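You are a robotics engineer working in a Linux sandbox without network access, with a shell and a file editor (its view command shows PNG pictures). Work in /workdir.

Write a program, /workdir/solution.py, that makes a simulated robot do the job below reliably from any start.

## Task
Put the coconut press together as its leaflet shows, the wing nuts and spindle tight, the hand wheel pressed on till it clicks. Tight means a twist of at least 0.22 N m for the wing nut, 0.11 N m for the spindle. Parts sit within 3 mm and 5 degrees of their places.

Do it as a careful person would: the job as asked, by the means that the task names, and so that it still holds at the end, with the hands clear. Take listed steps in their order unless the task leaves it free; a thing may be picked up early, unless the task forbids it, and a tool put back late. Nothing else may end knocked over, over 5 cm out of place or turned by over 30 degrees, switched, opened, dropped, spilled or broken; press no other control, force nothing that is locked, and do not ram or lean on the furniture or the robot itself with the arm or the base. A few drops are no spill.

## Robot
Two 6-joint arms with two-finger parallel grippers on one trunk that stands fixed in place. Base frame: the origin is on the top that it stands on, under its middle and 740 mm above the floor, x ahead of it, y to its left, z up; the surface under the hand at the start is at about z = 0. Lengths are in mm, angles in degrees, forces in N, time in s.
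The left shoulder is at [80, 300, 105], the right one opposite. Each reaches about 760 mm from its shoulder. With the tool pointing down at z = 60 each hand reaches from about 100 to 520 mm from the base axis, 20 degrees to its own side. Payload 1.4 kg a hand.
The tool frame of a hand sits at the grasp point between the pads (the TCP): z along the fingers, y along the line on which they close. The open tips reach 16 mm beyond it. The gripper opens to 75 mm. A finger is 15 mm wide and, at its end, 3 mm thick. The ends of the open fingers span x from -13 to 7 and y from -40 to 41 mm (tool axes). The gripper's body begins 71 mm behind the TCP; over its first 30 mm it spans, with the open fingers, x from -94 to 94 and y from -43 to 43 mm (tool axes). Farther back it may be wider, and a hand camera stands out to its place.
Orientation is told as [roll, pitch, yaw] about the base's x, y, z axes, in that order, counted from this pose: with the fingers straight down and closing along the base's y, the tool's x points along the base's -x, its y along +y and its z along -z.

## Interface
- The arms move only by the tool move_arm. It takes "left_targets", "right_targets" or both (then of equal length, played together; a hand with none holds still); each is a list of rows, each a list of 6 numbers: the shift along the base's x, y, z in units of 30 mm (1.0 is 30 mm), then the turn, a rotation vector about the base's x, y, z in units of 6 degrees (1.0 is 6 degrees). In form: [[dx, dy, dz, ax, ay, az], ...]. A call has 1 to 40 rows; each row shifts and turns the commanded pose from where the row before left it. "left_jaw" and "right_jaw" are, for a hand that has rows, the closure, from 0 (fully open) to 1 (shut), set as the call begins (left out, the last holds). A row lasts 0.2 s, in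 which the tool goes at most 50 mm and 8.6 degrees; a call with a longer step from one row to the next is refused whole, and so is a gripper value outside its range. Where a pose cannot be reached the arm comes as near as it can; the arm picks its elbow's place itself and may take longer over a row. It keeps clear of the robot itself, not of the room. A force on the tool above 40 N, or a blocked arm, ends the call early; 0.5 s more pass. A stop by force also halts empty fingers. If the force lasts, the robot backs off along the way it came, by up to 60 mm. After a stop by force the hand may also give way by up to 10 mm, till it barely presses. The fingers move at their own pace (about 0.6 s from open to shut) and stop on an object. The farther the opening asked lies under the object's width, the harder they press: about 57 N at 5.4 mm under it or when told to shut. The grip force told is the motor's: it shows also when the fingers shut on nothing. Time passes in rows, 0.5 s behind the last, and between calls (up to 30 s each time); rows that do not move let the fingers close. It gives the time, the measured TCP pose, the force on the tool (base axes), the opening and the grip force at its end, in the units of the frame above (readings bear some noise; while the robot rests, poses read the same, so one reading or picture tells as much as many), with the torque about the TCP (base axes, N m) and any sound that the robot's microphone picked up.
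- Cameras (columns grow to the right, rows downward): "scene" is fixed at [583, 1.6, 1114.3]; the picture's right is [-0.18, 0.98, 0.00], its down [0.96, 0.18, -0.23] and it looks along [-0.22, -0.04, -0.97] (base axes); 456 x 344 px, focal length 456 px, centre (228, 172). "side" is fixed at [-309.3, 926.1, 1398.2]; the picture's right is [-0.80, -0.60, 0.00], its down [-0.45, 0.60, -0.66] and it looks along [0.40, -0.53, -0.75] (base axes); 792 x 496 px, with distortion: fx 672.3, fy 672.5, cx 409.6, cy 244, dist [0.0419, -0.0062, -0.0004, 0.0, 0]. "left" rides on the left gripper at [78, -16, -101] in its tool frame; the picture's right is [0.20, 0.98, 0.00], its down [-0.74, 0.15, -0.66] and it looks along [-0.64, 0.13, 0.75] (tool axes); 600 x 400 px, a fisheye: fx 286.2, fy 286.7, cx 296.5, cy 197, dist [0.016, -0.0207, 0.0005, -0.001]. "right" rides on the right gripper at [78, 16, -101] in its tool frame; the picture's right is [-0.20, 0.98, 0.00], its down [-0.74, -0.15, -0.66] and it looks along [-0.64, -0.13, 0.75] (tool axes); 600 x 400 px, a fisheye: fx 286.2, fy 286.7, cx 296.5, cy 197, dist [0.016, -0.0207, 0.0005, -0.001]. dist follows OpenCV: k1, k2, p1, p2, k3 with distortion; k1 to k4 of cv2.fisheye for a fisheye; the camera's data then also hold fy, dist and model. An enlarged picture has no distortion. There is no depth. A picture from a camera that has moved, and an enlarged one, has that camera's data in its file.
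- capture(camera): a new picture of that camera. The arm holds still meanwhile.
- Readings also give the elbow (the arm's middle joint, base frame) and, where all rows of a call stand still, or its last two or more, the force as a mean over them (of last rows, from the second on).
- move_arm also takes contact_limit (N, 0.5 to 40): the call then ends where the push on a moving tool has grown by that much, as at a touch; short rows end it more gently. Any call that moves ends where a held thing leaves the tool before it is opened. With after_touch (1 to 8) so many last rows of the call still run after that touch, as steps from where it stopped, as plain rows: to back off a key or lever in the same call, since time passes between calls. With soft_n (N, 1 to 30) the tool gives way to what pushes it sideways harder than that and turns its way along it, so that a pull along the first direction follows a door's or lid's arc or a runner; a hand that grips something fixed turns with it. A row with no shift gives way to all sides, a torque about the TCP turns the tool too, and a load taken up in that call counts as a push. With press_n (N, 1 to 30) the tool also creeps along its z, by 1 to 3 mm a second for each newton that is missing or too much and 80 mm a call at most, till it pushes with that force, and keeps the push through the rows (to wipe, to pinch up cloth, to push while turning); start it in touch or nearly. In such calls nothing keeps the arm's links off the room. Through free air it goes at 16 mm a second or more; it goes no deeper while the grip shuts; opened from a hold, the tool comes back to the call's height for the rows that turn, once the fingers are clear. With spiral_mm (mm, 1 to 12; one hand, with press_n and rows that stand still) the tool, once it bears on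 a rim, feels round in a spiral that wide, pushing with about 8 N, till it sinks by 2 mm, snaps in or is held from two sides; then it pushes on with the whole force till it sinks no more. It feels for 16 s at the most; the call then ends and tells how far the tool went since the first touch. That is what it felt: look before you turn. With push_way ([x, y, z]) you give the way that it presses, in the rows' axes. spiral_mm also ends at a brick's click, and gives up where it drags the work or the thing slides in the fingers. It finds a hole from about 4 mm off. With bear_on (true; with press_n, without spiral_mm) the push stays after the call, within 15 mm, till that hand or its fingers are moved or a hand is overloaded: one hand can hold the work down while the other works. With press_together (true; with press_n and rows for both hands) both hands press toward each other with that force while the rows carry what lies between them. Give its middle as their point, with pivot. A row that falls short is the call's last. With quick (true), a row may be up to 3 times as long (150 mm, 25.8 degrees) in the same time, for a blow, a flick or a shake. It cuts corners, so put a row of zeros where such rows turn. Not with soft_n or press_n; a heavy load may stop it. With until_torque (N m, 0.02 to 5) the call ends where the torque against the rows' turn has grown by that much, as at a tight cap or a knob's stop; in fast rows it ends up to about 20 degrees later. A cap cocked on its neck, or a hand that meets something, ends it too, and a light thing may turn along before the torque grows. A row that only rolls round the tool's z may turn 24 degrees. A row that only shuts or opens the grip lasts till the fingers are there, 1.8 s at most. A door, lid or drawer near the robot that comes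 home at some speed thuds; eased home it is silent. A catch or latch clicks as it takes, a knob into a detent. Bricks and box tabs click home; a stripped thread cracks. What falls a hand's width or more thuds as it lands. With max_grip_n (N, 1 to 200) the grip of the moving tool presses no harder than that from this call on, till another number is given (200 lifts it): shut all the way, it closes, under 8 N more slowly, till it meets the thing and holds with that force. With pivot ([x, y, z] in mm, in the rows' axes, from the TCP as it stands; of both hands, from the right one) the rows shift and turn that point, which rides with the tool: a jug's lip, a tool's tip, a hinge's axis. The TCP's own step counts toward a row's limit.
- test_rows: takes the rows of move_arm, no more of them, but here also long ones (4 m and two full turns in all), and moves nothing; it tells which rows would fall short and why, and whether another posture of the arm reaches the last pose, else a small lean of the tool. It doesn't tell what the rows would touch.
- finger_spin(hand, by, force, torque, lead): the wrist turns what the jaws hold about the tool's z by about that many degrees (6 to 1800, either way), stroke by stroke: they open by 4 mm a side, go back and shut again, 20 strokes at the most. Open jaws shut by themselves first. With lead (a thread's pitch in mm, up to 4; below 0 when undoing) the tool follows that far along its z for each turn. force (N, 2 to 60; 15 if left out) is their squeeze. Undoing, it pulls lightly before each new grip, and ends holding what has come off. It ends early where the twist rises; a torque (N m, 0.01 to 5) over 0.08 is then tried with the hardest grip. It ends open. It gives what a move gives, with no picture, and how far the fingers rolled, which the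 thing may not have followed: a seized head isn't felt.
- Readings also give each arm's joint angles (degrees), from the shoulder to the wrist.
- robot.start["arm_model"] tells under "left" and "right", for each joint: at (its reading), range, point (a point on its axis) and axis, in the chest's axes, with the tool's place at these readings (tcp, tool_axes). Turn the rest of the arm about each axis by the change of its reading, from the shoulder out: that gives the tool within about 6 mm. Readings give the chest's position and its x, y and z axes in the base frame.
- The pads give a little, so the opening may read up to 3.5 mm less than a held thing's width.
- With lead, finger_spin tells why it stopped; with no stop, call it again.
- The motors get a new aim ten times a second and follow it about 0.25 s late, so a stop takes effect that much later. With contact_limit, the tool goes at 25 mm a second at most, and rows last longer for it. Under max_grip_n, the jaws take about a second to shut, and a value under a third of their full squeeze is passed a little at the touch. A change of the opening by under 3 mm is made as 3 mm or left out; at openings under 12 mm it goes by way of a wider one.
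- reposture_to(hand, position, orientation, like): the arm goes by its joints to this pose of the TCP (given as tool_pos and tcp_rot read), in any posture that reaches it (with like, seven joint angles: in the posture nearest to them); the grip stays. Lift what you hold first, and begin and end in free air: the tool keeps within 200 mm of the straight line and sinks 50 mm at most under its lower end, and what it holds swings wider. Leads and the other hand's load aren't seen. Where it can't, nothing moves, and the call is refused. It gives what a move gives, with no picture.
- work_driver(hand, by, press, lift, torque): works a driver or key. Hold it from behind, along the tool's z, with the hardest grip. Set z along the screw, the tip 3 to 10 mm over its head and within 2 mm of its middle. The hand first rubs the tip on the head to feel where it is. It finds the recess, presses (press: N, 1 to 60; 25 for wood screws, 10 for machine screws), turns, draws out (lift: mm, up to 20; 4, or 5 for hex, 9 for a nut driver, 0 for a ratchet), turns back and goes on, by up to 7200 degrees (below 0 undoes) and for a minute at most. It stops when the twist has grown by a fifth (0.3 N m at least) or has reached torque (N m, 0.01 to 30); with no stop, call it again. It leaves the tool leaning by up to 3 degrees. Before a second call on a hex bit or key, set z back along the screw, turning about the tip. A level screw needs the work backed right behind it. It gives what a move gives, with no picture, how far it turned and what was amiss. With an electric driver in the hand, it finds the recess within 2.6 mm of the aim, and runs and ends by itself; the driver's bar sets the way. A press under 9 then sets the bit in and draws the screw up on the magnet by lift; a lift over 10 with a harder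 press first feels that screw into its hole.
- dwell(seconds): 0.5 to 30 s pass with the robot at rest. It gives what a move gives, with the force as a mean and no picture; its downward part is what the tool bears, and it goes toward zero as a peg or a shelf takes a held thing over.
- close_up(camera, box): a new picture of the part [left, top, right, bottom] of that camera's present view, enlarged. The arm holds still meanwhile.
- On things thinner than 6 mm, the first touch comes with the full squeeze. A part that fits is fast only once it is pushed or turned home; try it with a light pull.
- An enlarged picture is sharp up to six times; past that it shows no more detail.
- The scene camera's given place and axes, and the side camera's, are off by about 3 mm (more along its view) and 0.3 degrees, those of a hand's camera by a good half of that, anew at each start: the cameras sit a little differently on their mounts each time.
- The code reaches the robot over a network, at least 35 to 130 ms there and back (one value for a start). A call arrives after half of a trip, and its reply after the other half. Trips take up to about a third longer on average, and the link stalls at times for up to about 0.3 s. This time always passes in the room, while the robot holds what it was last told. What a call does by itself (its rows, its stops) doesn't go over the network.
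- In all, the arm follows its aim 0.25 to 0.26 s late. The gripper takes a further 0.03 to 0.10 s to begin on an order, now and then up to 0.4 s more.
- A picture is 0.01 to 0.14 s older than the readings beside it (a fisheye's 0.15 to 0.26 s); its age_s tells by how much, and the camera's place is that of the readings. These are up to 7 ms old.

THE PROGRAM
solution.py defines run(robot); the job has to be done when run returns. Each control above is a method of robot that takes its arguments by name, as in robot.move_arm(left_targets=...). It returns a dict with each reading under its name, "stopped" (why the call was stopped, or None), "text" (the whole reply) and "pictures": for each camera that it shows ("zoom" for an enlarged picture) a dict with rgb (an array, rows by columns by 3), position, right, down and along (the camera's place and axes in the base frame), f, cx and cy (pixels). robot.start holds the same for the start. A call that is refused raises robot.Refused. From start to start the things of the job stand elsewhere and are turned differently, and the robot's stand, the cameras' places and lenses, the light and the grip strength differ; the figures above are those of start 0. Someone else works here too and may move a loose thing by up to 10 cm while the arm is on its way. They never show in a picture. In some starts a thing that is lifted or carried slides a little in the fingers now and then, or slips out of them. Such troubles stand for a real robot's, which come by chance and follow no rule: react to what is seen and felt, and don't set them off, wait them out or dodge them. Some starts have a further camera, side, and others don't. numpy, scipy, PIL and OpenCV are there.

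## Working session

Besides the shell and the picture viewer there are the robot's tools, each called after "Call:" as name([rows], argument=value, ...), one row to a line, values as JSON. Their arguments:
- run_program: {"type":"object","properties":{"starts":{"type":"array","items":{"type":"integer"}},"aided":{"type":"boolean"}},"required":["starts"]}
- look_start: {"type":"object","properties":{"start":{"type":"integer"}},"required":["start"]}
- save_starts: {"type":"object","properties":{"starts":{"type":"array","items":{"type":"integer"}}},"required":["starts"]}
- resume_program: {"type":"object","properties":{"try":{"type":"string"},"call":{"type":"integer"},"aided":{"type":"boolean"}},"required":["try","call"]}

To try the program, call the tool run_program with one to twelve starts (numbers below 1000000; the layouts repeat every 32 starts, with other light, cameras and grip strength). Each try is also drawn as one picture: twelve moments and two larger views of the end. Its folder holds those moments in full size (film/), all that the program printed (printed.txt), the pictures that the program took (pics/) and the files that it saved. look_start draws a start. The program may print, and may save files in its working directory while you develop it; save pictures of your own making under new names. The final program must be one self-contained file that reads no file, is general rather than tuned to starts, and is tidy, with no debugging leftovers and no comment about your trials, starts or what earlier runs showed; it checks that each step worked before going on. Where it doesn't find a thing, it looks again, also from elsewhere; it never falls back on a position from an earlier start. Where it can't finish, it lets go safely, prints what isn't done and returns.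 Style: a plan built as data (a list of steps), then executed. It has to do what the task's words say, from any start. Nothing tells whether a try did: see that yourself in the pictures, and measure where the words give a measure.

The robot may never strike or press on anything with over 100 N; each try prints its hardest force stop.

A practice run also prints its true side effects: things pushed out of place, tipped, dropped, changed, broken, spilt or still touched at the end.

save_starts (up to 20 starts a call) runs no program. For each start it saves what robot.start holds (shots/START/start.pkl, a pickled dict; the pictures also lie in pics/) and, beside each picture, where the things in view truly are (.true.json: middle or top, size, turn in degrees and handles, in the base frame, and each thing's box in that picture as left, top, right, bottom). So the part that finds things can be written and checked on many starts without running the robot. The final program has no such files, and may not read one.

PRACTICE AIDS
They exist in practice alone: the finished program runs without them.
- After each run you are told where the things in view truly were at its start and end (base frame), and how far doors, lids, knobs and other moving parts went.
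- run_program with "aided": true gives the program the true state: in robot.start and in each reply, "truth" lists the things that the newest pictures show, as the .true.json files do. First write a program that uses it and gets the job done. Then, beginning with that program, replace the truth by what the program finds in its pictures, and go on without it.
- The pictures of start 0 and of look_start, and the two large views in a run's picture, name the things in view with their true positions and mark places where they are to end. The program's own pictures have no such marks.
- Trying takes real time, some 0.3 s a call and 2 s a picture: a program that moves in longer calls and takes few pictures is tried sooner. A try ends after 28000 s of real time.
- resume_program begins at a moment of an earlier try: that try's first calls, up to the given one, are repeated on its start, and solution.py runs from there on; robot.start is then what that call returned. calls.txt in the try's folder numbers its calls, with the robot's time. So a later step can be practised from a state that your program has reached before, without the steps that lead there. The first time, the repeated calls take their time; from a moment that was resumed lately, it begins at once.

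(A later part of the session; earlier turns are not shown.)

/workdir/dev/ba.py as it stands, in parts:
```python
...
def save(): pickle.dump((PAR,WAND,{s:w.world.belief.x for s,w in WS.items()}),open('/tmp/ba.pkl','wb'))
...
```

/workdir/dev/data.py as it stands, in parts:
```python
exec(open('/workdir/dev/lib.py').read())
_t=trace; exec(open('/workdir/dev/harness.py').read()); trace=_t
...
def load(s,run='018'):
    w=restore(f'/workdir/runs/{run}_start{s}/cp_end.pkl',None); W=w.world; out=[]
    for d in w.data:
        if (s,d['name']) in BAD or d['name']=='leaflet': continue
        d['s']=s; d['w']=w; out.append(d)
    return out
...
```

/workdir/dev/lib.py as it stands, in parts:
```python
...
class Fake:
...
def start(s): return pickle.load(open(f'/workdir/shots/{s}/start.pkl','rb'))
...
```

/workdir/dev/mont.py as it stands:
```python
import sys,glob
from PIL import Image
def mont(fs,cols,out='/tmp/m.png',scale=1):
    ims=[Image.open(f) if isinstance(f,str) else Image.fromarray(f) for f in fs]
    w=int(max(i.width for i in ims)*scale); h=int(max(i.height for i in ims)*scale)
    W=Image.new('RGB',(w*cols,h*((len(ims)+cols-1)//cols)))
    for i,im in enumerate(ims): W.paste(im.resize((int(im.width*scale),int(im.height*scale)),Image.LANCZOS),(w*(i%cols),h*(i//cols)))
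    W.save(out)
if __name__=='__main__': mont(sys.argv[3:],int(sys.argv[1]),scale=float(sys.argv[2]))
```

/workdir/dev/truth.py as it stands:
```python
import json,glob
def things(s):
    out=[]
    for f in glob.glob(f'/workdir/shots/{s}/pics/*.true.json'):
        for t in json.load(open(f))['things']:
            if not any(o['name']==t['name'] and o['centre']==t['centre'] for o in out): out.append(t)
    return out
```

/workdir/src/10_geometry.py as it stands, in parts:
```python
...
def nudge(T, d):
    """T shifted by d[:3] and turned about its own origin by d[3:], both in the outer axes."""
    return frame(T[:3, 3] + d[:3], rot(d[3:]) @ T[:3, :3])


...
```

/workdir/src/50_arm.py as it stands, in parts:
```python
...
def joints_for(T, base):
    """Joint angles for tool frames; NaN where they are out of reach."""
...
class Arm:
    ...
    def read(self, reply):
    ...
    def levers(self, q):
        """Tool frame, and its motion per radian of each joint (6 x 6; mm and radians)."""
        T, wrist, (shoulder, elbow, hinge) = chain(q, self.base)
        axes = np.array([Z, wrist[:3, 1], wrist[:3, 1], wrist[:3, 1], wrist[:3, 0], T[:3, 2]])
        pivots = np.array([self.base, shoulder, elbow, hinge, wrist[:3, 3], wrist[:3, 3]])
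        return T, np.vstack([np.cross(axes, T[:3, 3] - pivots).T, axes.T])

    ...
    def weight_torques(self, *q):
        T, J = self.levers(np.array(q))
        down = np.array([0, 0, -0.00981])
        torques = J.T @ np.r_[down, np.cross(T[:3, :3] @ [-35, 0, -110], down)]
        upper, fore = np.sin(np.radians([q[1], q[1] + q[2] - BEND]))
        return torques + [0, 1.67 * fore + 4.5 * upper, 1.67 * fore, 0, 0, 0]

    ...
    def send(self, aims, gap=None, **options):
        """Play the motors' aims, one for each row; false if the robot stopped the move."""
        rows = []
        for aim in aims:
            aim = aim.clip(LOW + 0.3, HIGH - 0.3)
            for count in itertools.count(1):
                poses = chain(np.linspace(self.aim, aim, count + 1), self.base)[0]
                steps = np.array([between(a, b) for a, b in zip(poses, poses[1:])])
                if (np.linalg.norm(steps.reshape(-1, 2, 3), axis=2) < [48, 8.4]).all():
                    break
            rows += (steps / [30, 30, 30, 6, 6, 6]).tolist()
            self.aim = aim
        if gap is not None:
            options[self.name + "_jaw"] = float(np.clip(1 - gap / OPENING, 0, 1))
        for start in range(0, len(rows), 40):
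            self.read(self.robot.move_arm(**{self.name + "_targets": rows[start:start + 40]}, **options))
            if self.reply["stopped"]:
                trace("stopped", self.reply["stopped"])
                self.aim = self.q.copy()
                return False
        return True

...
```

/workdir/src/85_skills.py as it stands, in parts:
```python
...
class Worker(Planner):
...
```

Call:
resume_program(try="019_start12", call=347, aided=true)

```text
start 12: the program ran to its end; ended at 486 s after 122 calls; force stops 0; side effects: none; picture: runs/021_start12/film.png
truly, at the start (base frame, mm): press stand middle [238.0, 5.0, 91.0], turned -3.0 degrees; drip pan middle [269.0, 226.0, 10.0], turned -102.0 degrees; sieve disc middle [230.0, 384.0, 11.0], turned -109.0 degrees; pulp bag middle [505.0, 365.0, 33.0], turned -60.0 degrees; press cylinder middle [437.0, 177.0, 44.0], turned -81.0 degrees; piston middle [169.0, -189.0, 23.0], turned -147.0 degrees; crossbar middle [545.0, -327.0, 11.0], turned 44.0 degrees; enamel beaker middle [376.0, -223.0, 19.0], turned 37.0 degrees; wing nut middle [375.0, -309.0, 12.0], turned 103.0 degrees; wing nut middle [284.0, -222.0, 12.0], turned -120.0 degrees; spindle middle [394.0, -411.0, 12.0], turned 131.0 degrees; hand wheel middle [185.0, -314.0, 13.0], turned 179.0 degrees; spindle block middle [260.0, -310.0, 14.0], turned 90.0 degrees; locking peg middle [460.0, 525.0, 46.0], turned 90.0 degrees; cross divider middle [290.0, 516.0, 35.0], turned 0.0 degrees; locking peg middle [460.0, 575.0, 46.0], turned 90.0 degrees
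truly, at the end (base frame, mm): press stand middle [238.0, 5.0, 91.0], turned -3.0 degrees; drip pan middle [239.0, 14.0, 62.0], turned -3.0 degrees; press cylinder middle [241.0, 31.0, 100.0], turned -173.0 degrees; piston middle [241.0, 30.0, 130.0], turned -134.0 degrees; crossbar middle [239.0, 32.0, 167.0], turned -3.0 degrees; enamel beaker middle [233.0, -72.0, 27.0], turned 94.0 degrees; wing nut middle [375.0, -309.0, 12.0], turned 103.0 degrees; wing nut middle [329.0, 27.0, 189.0], turned -179.0 degrees; spindle middle [394.0, -411.0, 12.0], turned 131.0 degrees; hand wheel middle [185.0, -314.0, 13.0], turned 179.0 degrees; press leaflet middle [594.0, 25.0, 133.0], turned -90.0 degrees; cross divider middle [290.0, 516.0, 35.0], turned 0.0 degrees; end wall middle [290.0, 558.0, 35.0], turned 0.0 degrees; spindle block middle [260.0, -310.0, 14.0], turned 90.0 degrees; cross divider middle [290.0, 600.0, 35.0], turned 0.0 degrees; cross divider middle [290.0, 642.0, 35.0], turned 0.0 degrees
cp crossbar 347; cp first nut 394; cp hover 445; cp turned 463; time: 485.9
left_tool_pos: [269.6, 517.9, 421.0]
left_tcp_rot: [-174.7, -62.4, -138.3]
left_force: [0.3, 0.0, 0.9]
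left_mean force: [0.41, 0.12, 0.5]
left_ft_torque: [-0.05, 0.15, -0.01]
left_finger_gap: 46.2
left_grip_force: 0.1
left_joint angles: [-45.1, -47.5, 0.0, 136.1, -26.1, 92.3, 1.6]
left_elbow: [-63.1, 176.2, 282.9]
right_tool_pos: [320.3, 32.4, 202.8]
right_tcp_rot: [4.5, -28.1, -9.6]
right_force: [4.3, 7.0, 4.4]
right_mean force: [3.56, 7.48, 4.95]
right_ft_torque: [-0.11, 0.04, -0.08]
right_finger_gap: 59.8
right_grip_force: 0.0
right_joint angles: [56.0, 27.2, 0.0, 53.0, 83.0, 113.2, 61.0]
right_elbow: [139.1, -183.1, 340.0]
right joints allow a turn about the tool's z of: [50.0, -190.0]
chest position: [0.0, 0.1, 105.0]
chest axes: [[1.0, 0.0, 0.0], [0.0, 1.0, 0.0], [0.0, 0.0, 1.0]]
cp end 469; {'move_arm': (62, 150), 'capture': (4, 3), 'close_up': (56, 47)} real 210 cpu 10 sim 485.9
```

```bash
cd /workdir && grep -v -e ' look ' -e ' around ' -e examine -e ' hold ' runs/021_start12/trace.txt | cut -c1-260
```

```text
347 352 CHECKPOINT crossbar 347
347 352 choose crossbar right 2.11 28.50 40.00
353 367 settle 0 [0.67 -1.93 1.24 -0.13 -0.12 -0.26]
358 373 settle 3 [-0.22 0.63 0.56 -1.15 0.23 0.34]
359 375 gripped crossbar 27.60 54.90
367 384 relative crossbar [-3.41 -3.23 40.62] 1.75 sd [0.13 0.18 0.31 0.14 0.09 0.06]
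372 388 relative crossbar [-1.69 -2.43 26.53] 1.23 sd [0.12 0.18 0.31 0.16 0.09 0.06]
377 394 settle 5 [-0.07 -0.28 0.99 -0.07 0.79 -0.07]
381 394 relative crossbar [-0.06 0.34 28.59] 0.73 sd [0.12 0.17 0.28 0.15 0.09 0.06]
381 394 settle 0 [0.06 -0.36 1.41 -0.11 0.69 -0.16]
383 397 gate 26 19.27 [2.00 7.40 3.30] [-1.11 0.99]
384 399 down 7.27 3.85 [1.21 8.42 2.87] [-1.15 0.50]
385 401 down -2.50 0.41 [-0.20 8.15 4.51] [-0.04 0.01]
389 401 relative crossbar [-0.34 0.23 -0.08] 0.54 sd [0.12 0.11 0.15 0.14 0.07 0.05]
394 406 placed crossbar [-0.53 0.27 -0.08] 0.21 -0.15 in stand [-0.53 0.27 155.92]
394 406 cmp stand [235.38 3.90 91.06] err [-2.62 -1.10 0.06] yaw -3.22 -3.00 lean 0.05 0 at 394
394 406 cmp crossbar [236.28 30.46 167.01] err [-2.72 -1.54 0.01] yaw -3.37 -3.00 lean 0.19 0 at 394
394 406 CHECKPOINT first nut 394
394 406 choose first nut right 1.88 20.70 30.00
400 415 settle 1 [0.91 0.33 2.25 0.05 -0.48 -0.14]
408 424 settle 6 [-0.69 0.14 -0.30 1.49 0.78 1.13]
409 426 gripped first nut 20.00 36.30
417 433 relative first nut [-0.11 -1.44 39.51] 0.73 sd [0.14 0.19 0.17 0.33 0.17 0.13]
422 437 relative first nut [-0.07 -0.53 8.76] 1.24 sd [0.15 0.20 0.26 0.29 0.16 0.14]
428 445 settle 6 [0.23 0.17 2.21 -0.17 0.69 -0.17]
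432 445 relative first nut [-0.68 -0.08 15.95] 0.86 sd [0.15 0.20 0.26 0.27 0.15 0.14]
438 454 settle 6 [0.03 -0.56 0.15 -0.73 0.40 2.19]
442 454 relative first nut [-0.11 0.58 17.74] 1.05 sd [0.12 0.16 0.19 0.25 0.15 0.13]
445 458 settle 3 [-0.29 -0.46 0.25 -0.74 0.99 1.38]
445 458 CHECKPOINT hover 445
447 459 X down 13 rel [-0.43 0.51 15.39] yaw 90.26 lean 0.69 F [-7.85 -6.37 -7.56] T [0.06 -0.08 -0.12] aim-q [-0.14 1.18 -1.34 0.79 -1.24 -0.91] true [329.00 27.00 196.00] -93.00 1 None
449 461 X down 10 rel [-0.37 2.02 13.00] yaw 90.32 lean 0.25 F [2.04 2.07 8.24] T [-0.20 -0.05 0.00] aim-q [-0.26 0.92 1.65 -1.90 -0.98 1.08] true [329.00 29.00 194.00] -93.00 1 None
451 463 X down 7 rel [-0.38 0.90 12.69] yaw 90.04 lean 0.86 F [5.61 5.08 5.88] T [-0.03 0.04 0.10] aim-q [-0.19 -1.08 0.97 -1.41 0.96 0.97] true [329.00 28.00 193.00] -93.00 2 None
453 466 X turn 15 rel [-0.39 -0.55 8.94] yaw 76.22 lean 0.11 F [3.90 3.30 2.40] T [0.02 0.05 0.13] aim-q [0.48 -1.55 0.64 -1.52 1.61 1.32] true [329.00 27.00 189.00] -106.00 0 None
455 468 X turn 30 rel [-0.50 -0.50 8.88] yaw 61.85 lean 0.27 F [6.90 5.90 5.60] T [-0.10 0.12 0.13] aim-q [0.66 -1.65 0.84 -1.71 1.47 1.26] true [329.00 27.00 189.00] -121.00 0 None
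457 470 X turn 45 rel [-0.79 -0.37 9.03] yaw 46.86 lean 0.37 F [-1.10 -3.80 -3.20] T [0.10 0.05 0.19] aim-q [0.58 1.08 -1.42 0.67 1.25 1.09] true [329.00 27.00 189.00] -136.00 0 None
459 473 X turn 60 rel [-0.70 -0.13 8.70] yaw 32.21 lean 0.57 F [-4.00 -8.70 -7.60] T [0.06 0.00 0.16] aim-q [0.54 1.31 -1.56 0.78 1.33 1.26] true [329.00 27.00 189.00] -151.00 0 None
461 475 X turn 75 rel [-0.85 0.05 8.64] yaw 17.64 lean 0.82 F [-4.70 -10.10 -6.30] T [0.06 0.04 0.16] aim-q [0.52 1.47 -1.80 1.12 1.34 1.47] true [329.00 27.00 189.00] -165.00 0 None
463 478 X turn 90 rel [-0.99 0.04 8.76] yaw 3.18 lean 1.13 F [-2.30 -9.20 -6.10] T [0.13 0.07 0.13] aim-q [0.48 1.33 -1.54 0.92 1.18 1.29] true [329.00 27.00 189.00] -180.00 0 None
463 478 CHECKPOINT turned 463
465 481 X pull rel [-1.25 -0.05 8.92] yaw 3.11 lean 1.05 F [-6.64 -11.60 -14.40] T [0.38 -0.12 0.01] aim-q [0.03 0.54 -3.38 0.70 1.12 0.27] true [329.00 27.00 189.00] 180.00 0 None
467 484 X back rel [-0.83 0.09 8.67] yaw 3.81 lean 0.74 F [4.53 9.81 6.30] T [-0.12 0.02 -0.10] aim-q [-0.07 -1.76 0.68 -1.60 -0.78 -0.87] true [329.00 27.00 189.00] -179.00 0 None
469 486 X open rel [-0.69 -0.13 8.45] yaw 3.65 lean 0.33 F [3.56 7.48 4.95] T [-0.11 0.04 -0.08] aim-q [-0.18 -1.05 -0.08 -0.50 -0.85 -0.62] true [329.00 27.00 189.00] -179.00 0 None
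469 486 cmp stand [235.26 3.87 91.08] err [-2.74 -1.13 0.08] yaw -3.22 -3.00 lean 0.05 0 at 469
469 486 cmp first nut [325.77 25.09 188.48] err [-3.23 -1.91 -0.52] yaw 0.43 -179.00 lean 0.34 0 at 469
469 486 CHECKPOINT end 469
```

```bash
cd /workdir && cat > dev/moves.py <<'E'
exec(open('/workdir/dev/lib.py').read())
def replay(runs,name,upto=10**9):
    """yield (call, aims(n,6) joint, q, reply, kwargs) by integrating the rows"""
    s=int(runs[0].split('start')[1]); st=start(s%32); w=Worker(Fake(st)); arm=[a for a in w.arms if a.name==name][0]; T=arm.told.copy(); M={}
    for r in runs:
        mv=pickle.load(open(f'/workdir/runs/{r}/moves.pkl','rb')); M={k:v for k,v in M.items() if not mv or k<mv[0][0]}; M.update({m[0]:m for m in mv})
    for n in sorted(M):
        _,fn,k,r=M[n]
        if name+'_targets' not in k: continue
        A=[]
        for row in k[name+'_targets']: T=nudge(T,np.array(row)*[30,30,30,6,6,6]); A.append(joints_for(T,arm.base))
        arm.read(r); yield n,np.array(A),arm.q.copy(),arm,k
E
cat > /tmp/v.py <<'E'
exec(open('/workdir/dev/moves.py').read())
pq=pa=None
for n,A,q,arm,k in replay(['019_start12','021_start12'],'right'):
    if 413<n<446: 
        T,J=arm.levers(q); tau=J.T@np.r_[arm.force/1000,arm.torque]
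        print(n,len(A),'daim',A[-1]-pa,'dq',q-pq,'aim-q',A[-1]-q,'tau',-tau)
    pq,pa=q,A[-1]
print(q)
E
python3 /tmp/v.py
```

```text
418 8 daim [ 0.   -3.89  9.43 -7.28 -2.43  0.  ] dq [ 0.06 -0.78  7.69 -5.23 -0.28  0.26] aim-q [ 0.53 -1.85  0.48 -1.29 -1.04  0.87] tau [ 1.05  1.01  3.1   2.68 -0.26  0.3 ]
423 4 daim [ 0.   -0.89 -0.   -0.62  0.    0.7 ] dq [-0.   -0.16  0.17 -0.19  0.07  0.14] aim-q [ 0.54 -2.58  0.31 -1.72 -1.12  1.43] tau [ 1.94  0.05  2.38  2.45 -0.58  0.41]
424 4 daim [ 0.   -0.5  -0.   -0.33  0.    0.31] dq [ 0.04 -1.44  0.04 -0.75  0.02  0.98] aim-q [ 0.49 -1.64  0.27 -1.3  -1.14  0.76] tau [ 0.97  0.48  1.8   1.61 -0.41  0.25]
425 3 daim [-0.   -0.    0.83 -0.   -0.   -2.43] dq [-0.04  0.06  0.7  -0.1  -0.4  -1.09] aim-q [ 0.53 -1.71  0.4  -1.2  -0.73 -0.58] tau [ 0.63 -0.    1.89  2.01 -0.21  0.13]
426 3 daim [-0.   -0.    0.   -0.   -0.   -1.38] dq [-0.   -0.04  0.11 -0.19 -0.17 -1.3 ] aim-q [ 0.53 -1.67  0.29 -1.01 -0.57 -0.66] tau [ 0.8   0.94  2.47  2.   -0.25  0.12]
427 3 daim [-0.    0.   -0.    0.    2.2   2.73] dq [ 0.07  0.01 -0.04  0.08  0.64  1.21] aim-q [ 0.46 -1.68  0.34 -1.1   1.    0.86] tau [ 0.88  0.74  2.18  1.85 -0.18  0.29]
428 2 daim [-0.   -0.    0.   -0.   -0.   -1.71] dq [ 0.01 -0.02  0.03 -0.04  0.04 -0.06] aim-q [ 0.45 -1.66  0.3  -1.06  0.95 -0.78] tau [ 0.74  0.43  1.63  1.45 -0.11  0.11]
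433 2 daim [-0.    0.    0.    0.   -0.   -0.44] dq [-0.03 -0.04  0.07 -0.05 -0.16 -0.35] aim-q [ 0.48 -1.62  0.23 -1.01  1.12 -0.87] tau [ 0.77 -0.28  0.71  0.93 -0.2   0.06]
434 3 daim [ 0.    0.   -0.   -0.64  0.39  2.92] dq [ 0.02 -0.01 -0.03  0.    0.22  0.79] aim-q [ 0.45 -1.61  0.25 -1.65  1.29  1.26] tau [ 0.74 -0.31  0.86  1.09 -0.24  0.25]
435 3 daim [-0.   -0.    0.   -0.   -0.   -2.78] dq [ 0.    0.05 -0.16 -0.31  0.06 -0.53] aim-q [ 0.45 -1.66  0.41 -1.34  1.23 -0.99] tau [ 0.8   0.71  2.56  2.23 -0.09  0.15]
436 4 daim [ 0.   -0.34 -0.    0.    0.39  3.86] dq [ 0.   -0.22  0.09 -0.21  0.51  1.79] aim-q [ 0.45 -1.77  0.33 -1.13  1.1   1.09] tau [ 0.81  0.2   1.86  1.86 -0.21  0.33]
437 3 daim [ 0.    0.   -0.    0.   -0.    0.79] dq [ 0.03 -0.05  0.07 -0.11  0.14  0.89] aim-q [ 0.42 -1.72  0.26 -1.02  0.97  0.99] tau [ 0.93  0.65  2.24  1.97 -0.24  0.29]
438 2 daim [ 0.   -0.    0.57 -0.   -0.    0.  ] dq [ 0.   -0.    0.04  0.02 -0.12  0.23] aim-q [ 0.42 -1.72  0.78 -1.05  1.09  0.76] tau [ 0.87  1.06  3.11  2.67 -0.12  0.34]
443 2 daim [-0.   -0.    0.   -0.   -0.   -1.94] dq [ 0.02  0.04 -0.05  0.08  0.09 -0.42] aim-q [ 0.4  -1.76  0.83 -1.13  1.   -0.76] tau [ 0.46  0.25  1.7   1.67 -0.03  0.08]
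444 2 daim [-0.   0.   0.   0.  -0.  -0.2] dq [ 0.05 -0.08  0.09 -0.08  0.11  0.06] aim-q [ 0.35 -1.68  0.74 -1.05  0.89 -1.02] tau [ 0.58  0.34  1.63  1.5  -0.09  0.05]
445 2 daim [-0.   -0.    0.   -0.   -0.   -0.11] dq [ 0.01  0.02 -0.03  0.03 -0.02 -0.5 ] aim-q [ 0.34 -1.7   0.77 -1.08  0.91 -0.62] tau [ 0.57  0.35  1.63  1.52 -0.07  0.08]
[56.06 27.1  53.14 82.98 23.3  61.05]
```

```bash
cd /workdir && cat > /tmp/v.py <<'E'
exec(open('/workdir/dev/moves.py').read())
from plot import plots
rows=[]
for ri,runs in enumerate([['018_start0'],['018_start3'],['018_start12'],['018_start22'],['019_start0'],['019_start18'],['019_start12','021_start12']]):
  for ai,name in enumerate(('left','right')):
    pq=None
    for n,A,q,arm,k in replay(runs,name):
        if n>445: break
        if pq is not None and len(A)>=5:
            tau=arm.weight_torques(*q)
            for j in range(6):
                d=A[-1,j]-A[max(0,len(A)-7),j]; 
                if abs(q[j]-pq[j])>1 and abs(d)>.3 and np.sign(d)==np.sign(A[-1,j]-q[j]) or abs(d)>2: rows.append((ri,ai,j,np.sign(d),A[-1,j]-q[j],tau[j],abs(d),arm.squeeze>5,*q))
        pq=q
R=np.array(rows); np.save('/tmp/lead.npy',R); print(R.shape)
for j in range(6):
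    m=(R[:,2]==j)&(R[:,7]==0); r=R[m]
    key=r[:,0]*2+r[:,1]; ks=np.unique(key); G=(key[:,None]==ks).astype(float)
    def fit(A): x=np.linalg.lstsq(A,r[:,4],rcond=None)[0]; return x,np.std(r[:,4]-A@x)
    s=r[:,3]; t=r[:,5]
    print(j,len(r),'tau range',t.min().round(1),t.max().round(1),'const',*fit(np.c_[s,s*0+1]),'+tau',*fit(np.c_[s,s*0+1,t,s*np.abs(t)]))
    x,sd=fit(np.c_[G*s[:,None],G*t[:,None] if j else G*0,s*np.abs(t)]); print('   per arm sd %.2f'%sd,'half',x[:len(ks)],'sag',x[len(ks):-1],x[-1])
E
python3 /tmp/v.py; cat dev/plot.py | head -5
```

```text
(2150, 14)
0 318 tau range 0.0 0.0 const [ 0.46 -0.02] 0.21523303017915277 +tau [ 0.46 -0.02  0.    0.  ] 0.21523303017915277
   per arm sd 0.20 half [0.35 0.53 0.35 0.53 0.41 0.47 0.57 0.48 0.27 0.3  0.44 0.41 0.51 0.45] sag [0. 0. 0. 0. 0. 0. 0. 0. 0. 0. 0. 0. 0. 0.] 0.0
1 330 tau range -0.0 9.4 const [1.03 0.04] 0.39428200703725846 +tau [ 0.5  -0.07 -0.02  0.15] 0.2499129852498717
   per arm sd 0.23 half [0.55 0.53 0.54 0.39 0.46 0.64 0.55 0.54 0.62 0.54 0.39 0.62 0.45 0.66] sag [-0.03 -0.05 -0.01 -0.03 -0.02 -0.05 -0.06 -0.01 -0.11 -0.03  0.04 -0.08 -0.01 -0.03] 0.14307834604841907
2 335 tau range 3.1 5.2 const [ 1.07 -0.16] 0.27945119291919873 +tau [ 0.47 -0.02 -0.04  0.14] 0.27483263371836286
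   per arm sd 0.24 half [0.45 0.52 0.49 0.42 0.55 0.46 0.32 0.55 0.41 0.51 0.42 0.58 0.61 0.55] sag [-0.01 -0.03 -0.04 -0.07 -0.05 -0.01 -0.03 -0.06 -0.03 -0.07 -0.06 -0.05 -0.11 -0.01] 0.1365862369680752
3 333 tau range -0.6 1.2 const [ 1.16 -0.07] 0.28338157516801993 +tau [ 1.05 -0.02 -0.06  0.26] 0.27089520989154187
   per arm sd 0.23 half [0.93 1.08 1.03 0.94 1.17 0.93 1.19 1.04 0.97 1.1  1.08 1.09 1.23 1.06] sag [-0.47 -0.16 -0.12  0.28 -0.   -0.22  0.01 -0.13 -0.04 -0.03  0.09 -0.06  0.17 -0.43] 0.23316709501462127
4 332 tau range -0.4 0.4 const [ 1.08 -0.02] 0.2496427999320096 +tau [ 1.01 -0.02 -0.15  0.29] 0.2451354363705538
   per arm sd 0.22 half [1.18 1.14 0.98 1.04 0.84 1.02 1.   1.14 0.89 0.87 1.12 1.02 0.82 1.05] sag [-0.16  0.24 -0.3  -0.25 -0.38 -0.16 -0.47 -0.11 -1.16 -0.07 -0.23 -0.16 -0.25  0.01] 0.11012439165871996
5 353 tau range -0.1 0.1 const [ 0.91 -0.09] 0.9863749957570271 +tau [ 0.82 -0.09 -2.46  3.6 ] 0.9829994940949898
   per arm sd 0.96 half [0.66 1.07 0.88 0.94 0.69 0.89 0.75 0.8  0.62 0.72 0.84 0.65 0.79 0.84] sag [ -4.88 -18.63   0.02   3.47  -0.47  -2.45   3.6   -4.35   7.18  -7.19  14.23  13.99  11.57   1.6 ] 3.4226413762007897
import numpy as np, cv2
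def plots(panels, cols=3, size=(420,260), out='/tmp/m.png'):
    ims=[]
    for title,series in panels:
        im=np.full((size[1],size[0],3),255,np.uint8); P=np.vstack([np.c_[s[0],s[1]] for s in series]); lo,hi=P.min(0),P.max(0); hi=np.where(hi-lo<1e-9,lo+1,hi)
```

```bash
cd /workdir; wc -l src/*.py dev/*.py; cat src/50_arm.py
```

```text
    11 src/00_head.py
   214 src/10_geometry.py
   178 src/20_parts.py
   229 src/30_view.py
    91 src/40_belief.py
    44 src/45_hand.py
   234 src/50_arm.py
   278 src/60_world.py
   172 src/70_plan.py
    85 src/80_moves.py
   214 src/85_skills.py
    15 src/90_main.py
    74 dev/ba.py
    82 dev/base0.py
    25 dev/c_stage1.py
    40 dev/campose.py
    24 dev/colours.py
    24 dev/data.py
    30 dev/errfit.py
    37 dev/fingers.py
    24 dev/grid.py
    68 dev/harness.py
    33 dev/lib.py
    62 dev/measure.py
     9 dev/mont.py
    12 dev/moves.py
    15 dev/plot.py
    34 dev/shapes0.py
    61 dev/shapes1.py
    43 dev/t_collect.py
    14 dev/t_fric.py
    29 dev/t_nut.py
    16 dev/t_plan.py
    23 dev/t_servo.py
    10 dev/t_start.py
    27 dev/t_stiff.py
     7 dev/truth.py
  2588 total
# ---------------------------------------------------------------- the arms

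LINKS, BEND, TCP = np.array([264.0, 252.25, 73.98]), 13.755, np.array([44.0, 0.0, 166.33])
LOW, HIGH = np.array([-145, -88, 25, -88, -88, -118.0]), np.array([145, 118, 175, 88, 88, 118.0])
OPENING, DOWN = 75.0, np.diag([-1.0, 1, -1])
REST = np.array([0, -45, 135, -25, 0, 0.0])
PARKED = {"left": REST + [45, 0, 0, 0, 0, 0], "right": REST}


def chain(q, base, links=LINKS):
    """Tool frames, wrist frames and the places of shoulder, elbow and wrist hinge, for joint angles q.

    The joints are: turn of the arm, shoulder, elbow, wrist pitch, wrist side, roll.
    """
    swing = spin(2, q[..., 0])
    pitch = [q[..., 1], q[..., 1] + q[..., 2] - BEND, q[..., 1] + q[..., 2] + q[..., 3]]
    points = [base + 20 * swing[..., 0]]
    for angle, length in zip(pitch, links):
        R = swing @ spin(1, angle)
        points.append(points[-1] + length * R[..., 2])
    tool = R @ spin(0, q[..., 4]) @ spin(2, q[..., 5])
    return frame(points[3] + tool @ TCP, tool), frame(points[3], R), points[:3]


def joints_for(T, base):
    """Joint angles for tool frames; NaN where they are out of reach."""
    W = T[..., :3, 3] - T[..., :3, :3] @ TCP - base
    swing = np.degrees(np.arctan2(W[..., 1], W[..., 0]))
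    M = spin(2, -swing) @ T[..., :3, :3]
    pitch = (np.arctan2(M[..., 0, 2], M[..., 2, 2]) + np.pi / 2) % (2 * np.pi) - np.pi / 2
    r = np.hypot(W[..., 0], W[..., 1]) - 20 - LINKS[2] * np.sin(pitch)
    z = W[..., 2] - LINKS[2] * np.cos(pitch)
    with np.errstate(invalid="ignore"):
        bend = np.arccos((r * r + z * z - LINKS[0] ** 2 - LINKS[1] ** 2) / (2 * LINKS[0] * LINKS[1]))
    lean = np.arctan2(r, z) - np.arctan2(LINKS[1] * np.sin(bend), LINKS[0] + LINKS[1] * np.cos(bend))
    lean, bend, pitch = np.degrees([lean, bend, pitch])
    return np.stack([swing, lean, bend + BEND, pitch - lean - bend - BEND,
                     np.degrees(np.arcsin(-M[..., 1, 2].clip(-1, 1))),
                     np.degrees(np.arctan2(M[..., 1, 0], M[..., 1, 1]))], -1)


class Trouble(Exception):
    """A step went wrong in a way that another try may mend."""


class Arm:
    """One arm: where its tool truly is, and moves that allow for the friction in its soft joints."""
    ERRORS = np.r_[1, 1.5, 1.5, 2.5, 2.5, 2.5,                 # zero points of the joints
                   0.02, 0.08, 0.08, 0.4, 0.4, 0.2,            # sag per N m
                   0.06, 0.03, 0.03, 0.05, 0.06, 0.06,         # backlash
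                   4, 3, 2, 0.3, 0.5, 0.01,                    # place of the base
                   1.2, 1.2, 0.8]                              # link lengths
    BACKLASH = np.array([0.13, 0.02, 0.01, 0.05, 0.14, 0.1])
    WANDER = np.array([0.6, 0.6, 0.6, 0.13, 0.13, 0.13])
    LEAD = np.array([[-0.35, -1.5, -0.9, -1.1, -1.05, -0.7], [0.33, 1.1, 0.8, 0.95, 1.05, 0.6]])
    JERK = np.array([0.07, 0.2, 0.25, 0.15, 0.13, 0.13])       # scatter of a small step

    def __init__(self, robot, name, belief):
        self.robot, self.name, self.belief = robot, name, belief
        axes = robot.start["arm_model"][name]["point"]
        self.base = np.array(robot.start["chest position"]) + [axes[0][0], axes[0][1], axes[1][2]]
        self.keys = [name + " joints", name + " wander"]
        belief.restart(self.keys[0], self.ERRORS)
        belief.restart(self.keys[1], self.WANDER)
        self.slack, self.q, self.held, self.calibrated = np.zeros(6), None, None, False
        self.read(robot.start)
        self.aim, self.lead = self.q.copy(), self.LEAD.copy()
        self.camera = Thing(belief, name).put(inv(self.told) @ View(robot.start["pictures"][name]).pose,
                                              [1.8, 1.8, 1.8, 0.22, 0.22, 0.22], self)
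        eye, along = self.camera.local[:3, 3], self.camera.local[:3, 2]
        self.camera_balls = np.vstack([row_of_balls((-15, 0, -120), eye - 15 * along, 8, 7),
                                       [(*(eye - 10 * along), 20)]])

    def read(self, reply):
        get = lambda key: reply[f"{self.name}_{key}"]
        roll, pitch, yaw = get("tcp_rot")
        self.told = frame(get("tool_pos"), spin(2, yaw) @ spin(1, pitch) @ spin(0, roll) @ DOWN)
        self.gap, self.squeeze = get("finger_gap"), get("grip_force")
        self.force = np.array(reply.get(self.name + "_mean force", get("force")))
        self.torque, self.reply = np.array(get("ft_torque")), reply
        self.passed(joints_for(self.told, self.base))

    def passed(self, q):
        if self.q is not None:
            self.slack = (self.slack + (q - self.q) / 0.2).clip(-1, 1)
            keep = np.exp(-(np.abs(q - self.q) @ [6, 6, 5, 4, 3, 1.5]) / 200)
            self.belief.loosen(self.keys[1], self.WANDER * np.sqrt(1 - keep ** 2), keep)
        self.q = q

    def levers(self, q):
        """Tool frame, and its motion per radian of each joint (6 x 6; mm and radians)."""
        T, wrist, (shoulder, elbow, hinge) = chain(q, self.base)
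        axes = np.array([Z, wrist[:3, 1], wrist[:3, 1], wrist[:3, 1], wrist[:3, 0], T[:3, 2]])
        pivots = np.array([self.base, shoulder, elbow, hinge, wrist[:3, 3], wrist[:3, 3]])
        return T, np.vstack([np.cross(axes, T[:3, 3] - pivots).T, axes.T])

    @functools.lru_cache(8)
    def weight_torques(self, *q):
        T, J = self.levers(np.array(q))
        down = np.array([0, 0, -0.00981])
        torques = J.T @ np.r_[down, np.cross(T[:3, :3] @ [-35, 0, -110], down)]
        upper, fore = np.sin(np.radians([q[1], q[1] + q[2] - BEND]))
        return torques + [0, 1.67 * fore + 4.5 * upper, 1.67 * fore, 0, 0, 0]

    def pose(self, q=None):
        """Where the tool truly is when the motors read q."""
        q, e = self.q if q is None else q, self.belief[self.keys[0]]
        bent = q + e[:6] + e[6:12] * self.weight_torques(*q) - (self.BACKLASH + e[12:18]) * self.slack
        T = chain(bent, np.zeros(3), LINKS + e[24:])[0]
        return nudge(frame(self.base + e[18:21], rot(e[21:24])) @ T, self.belief[self.keys[1]])

    def readings_for(self, T):
        """The motor readings at which the tool truly is at T."""
        q = joints_for(T, self.base)
        for _ in range(4):
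            if np.isnan(q).any():
                raise Trouble("out of reach")
            q = joints_for(nudge(chain(q, self.base)[0], between(self.pose(q), T)), self.base)
        if np.isnan(q).any():
            raise Trouble("out of reach")
        return q

    @property
    def bias(self):
        """True joint angles less the readings."""
        return self.belief[self.keys[0]][:6]

    def ease(self, q):
        """How far true joint angles stay from their limits, in degrees (NaN counts as far beyond)."""
        wrist = chain(q, self.base)[1][..., :2, 3] - self.base[:2]
        room = np.minimum(q - self.bias - LOW, HIGH - q + self.bias).min(-1)
        return np.nan_to_num(np.minimum(room, (np.linalg.norm(wrist, axis=-1) - 90) / 4), nan=-99)

    def balls(self, q, gap):
        """The bulk of the arm for true joint angles q (one set or many); the last two are at the shoulder."""
        tool, wrist, (shoulder, elbow, hinge) = chain(q, self.base)
        links = [np.concatenate([a + (b - a) * t, np.full(a.shape[:-1] + (1,), 46)], -1)
                 for a, b in ((elbow, hinge), (shoulder, elbow)) for t in (1, 0.8, 0.6, 0.4, 0.2)]
        return np.concatenate([placed(tool, np.vstack([hand_balls(gap), self.camera_balls])),
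                               placed(wrist, WRIST_BALLS), np.stack(links, -2)], -2)

    def bulk(self):
        """The bulk of the arm as it stands."""
        return self.balls(joints_for(self.pose(), self.base), self.gap)

    def send(self, aims, gap=None, **options):
        """Play the motors' aims, one for each row; false if the robot stopped the move."""
        rows = []
        for aim in aims:
            aim = aim.clip(LOW + 0.3, HIGH - 0.3)
            for count in itertools.count(1):
                poses = chain(np.linspace(self.aim, aim, count + 1), self.base)[0]
                steps = np.array([between(a, b) for a, b in zip(poses, poses[1:])])
                if (np.linalg.norm(steps.reshape(-1, 2, 3), axis=2) < [48, 8.4]).all():
                    break
            rows += (steps / [30, 30, 30, 6, 6, 6]).tolist()
            self.aim = aim
        if gap is not None:
            options[self.name + "_jaw"] = float(np.clip(1 - gap / OPENING, 0, 1))
        for start in range(0, len(rows), 40):
            self.read(self.robot.move_arm(**{self.name + "_targets": rows[start:start + 40]}, **options))
            if self.reply["stopped"]:
                trace("stopped", self.reply["stopped"])
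                self.aim = self.q.copy()
                return False
        return True

    def follow(self, path, pace=36, wait=0, still=1, free=True, **options):
        """Move through the readings in path at pace (mm a row), each aim leading its joint by the friction.

        A move through free air also shows how large that lead has to be.
        """
        path = np.vstack([self.q, path])
        run = np.r_[0, np.cumsum(np.abs(np.diff(path, axis=0) * [7, 7, 6, 5, 5, 5]).max(1))]
        left, marks = 0.0, []
        while left < run[-1] - 0.5 or not marks:
            marks.insert(0, run[-1] - left)
            left += min(pace, 2.5 + 0.9 * left, 6 + 0.8 * (run[-1] - left))
        aims, last, turned_at, way = [], self.q, self.q, np.zeros(6)
        offset = (self.aim - self.q).clip(*1.25 * self.lead)
        for point in np.array([np.interp(marks, run, path[:, j]) for j in range(6)]).T:
            moving = np.abs(point - last) > 0.04
            now = np.where(moving, np.sign(point - last), way)
            turned_at, last, way = np.where(now != way, last, turned_at), np.where(moving, point, last), now
            offset = np.where(moving, np.where(way > 0, self.lead[1], self.lead[0]), offset)
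            aims.append(last + offset)
        self.passed(turned_at)
        done = self.send([self.aim] * wait + aims + aims[-1:] * still, **options)
        if done and free:
            for j in np.flatnonzero(way):
                side = int(way[j] > 0)
                step = np.clip(self.aim[j] - self.q[j] - self.lead[side, j], -0.8, 0.8)
                self.lead[[side, 1 - side], j] += np.array([0.5, 0.1]) * step
        return done

    def correction(self, goal, point, tolerance):
        """The joint step that best takes the tool to goal, judged at a point of the tool; and how far off it is.

        Each joint that moves adds a jerk of its own, so only those move that do more good than harm.
        """
        T, J = self.levers(self.q)
        lever, now = T[:3, :3] @ point, self.pose()
        J = np.vstack([np.radians(J[:3] + np.cross(J[3:].T, lever).T), J[3:]]) / tolerance[:, None]
        miss = np.r_[apply(goal, point) - apply(now, point), between(now, goal)[3:]] / tolerance
        choices = []
        for moved in itertools.product((0, 1), repeat=6):
            A = J * moved
            step = np.linalg.solve(A.T @ A + 0.02 * np.eye(6), A.T @ miss)
            jerk = self.JERK * np.where(step * (self.aim - self.q) > 0, 1, 1.4)
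            choices.append((((miss - A @ step) ** 2).sum() + ((A * jerk) ** 2).sum() * 0.7, *step))
        return np.array(min(choices)[1:]), np.abs(miss).max()

    def settle(self, goal, point, tolerance, tries=6):
        """Correct the tool's pose in free air until it is within tolerance of goal; gives the number of steps."""
        for count in range(tries + 1):
            step, off = self.correction(goal, point, np.array(tolerance))
            if off < 1 or not step.any() or count == tries:
                trace("settle", count, np.r_[apply(goal, point) - apply(self.pose(), point), between(self.pose(), goal)[3:]])
                return count
            self.glide(self.q + step, pace=10)

    def glide(self, path, **options):
        if not self.follow(path, **options):
            raise Trouble("the arm was stopped: " + self.reply["stopped"])

    def line(self, goal, spacing=15):
        """Readings along the straight way from here to goal."""
        start, way = self.pose(), between(self.pose(), goal)
        count = int(max(np.linalg.norm(way[:3]) / spacing, np.linalg.norm(way[3:]) / 10)) + 1
        return [self.readings_for(nudge(start, way * (k + 1) / count)) for k in range(count)]

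    def jaws(self, gap, rows=2, **options):
        """Set the fingers, with the arm at ease."""
        return self.send([self.q + (self.aim - self.q).clip(*0.7 * self.lead)] * rows, gap, **options)
```

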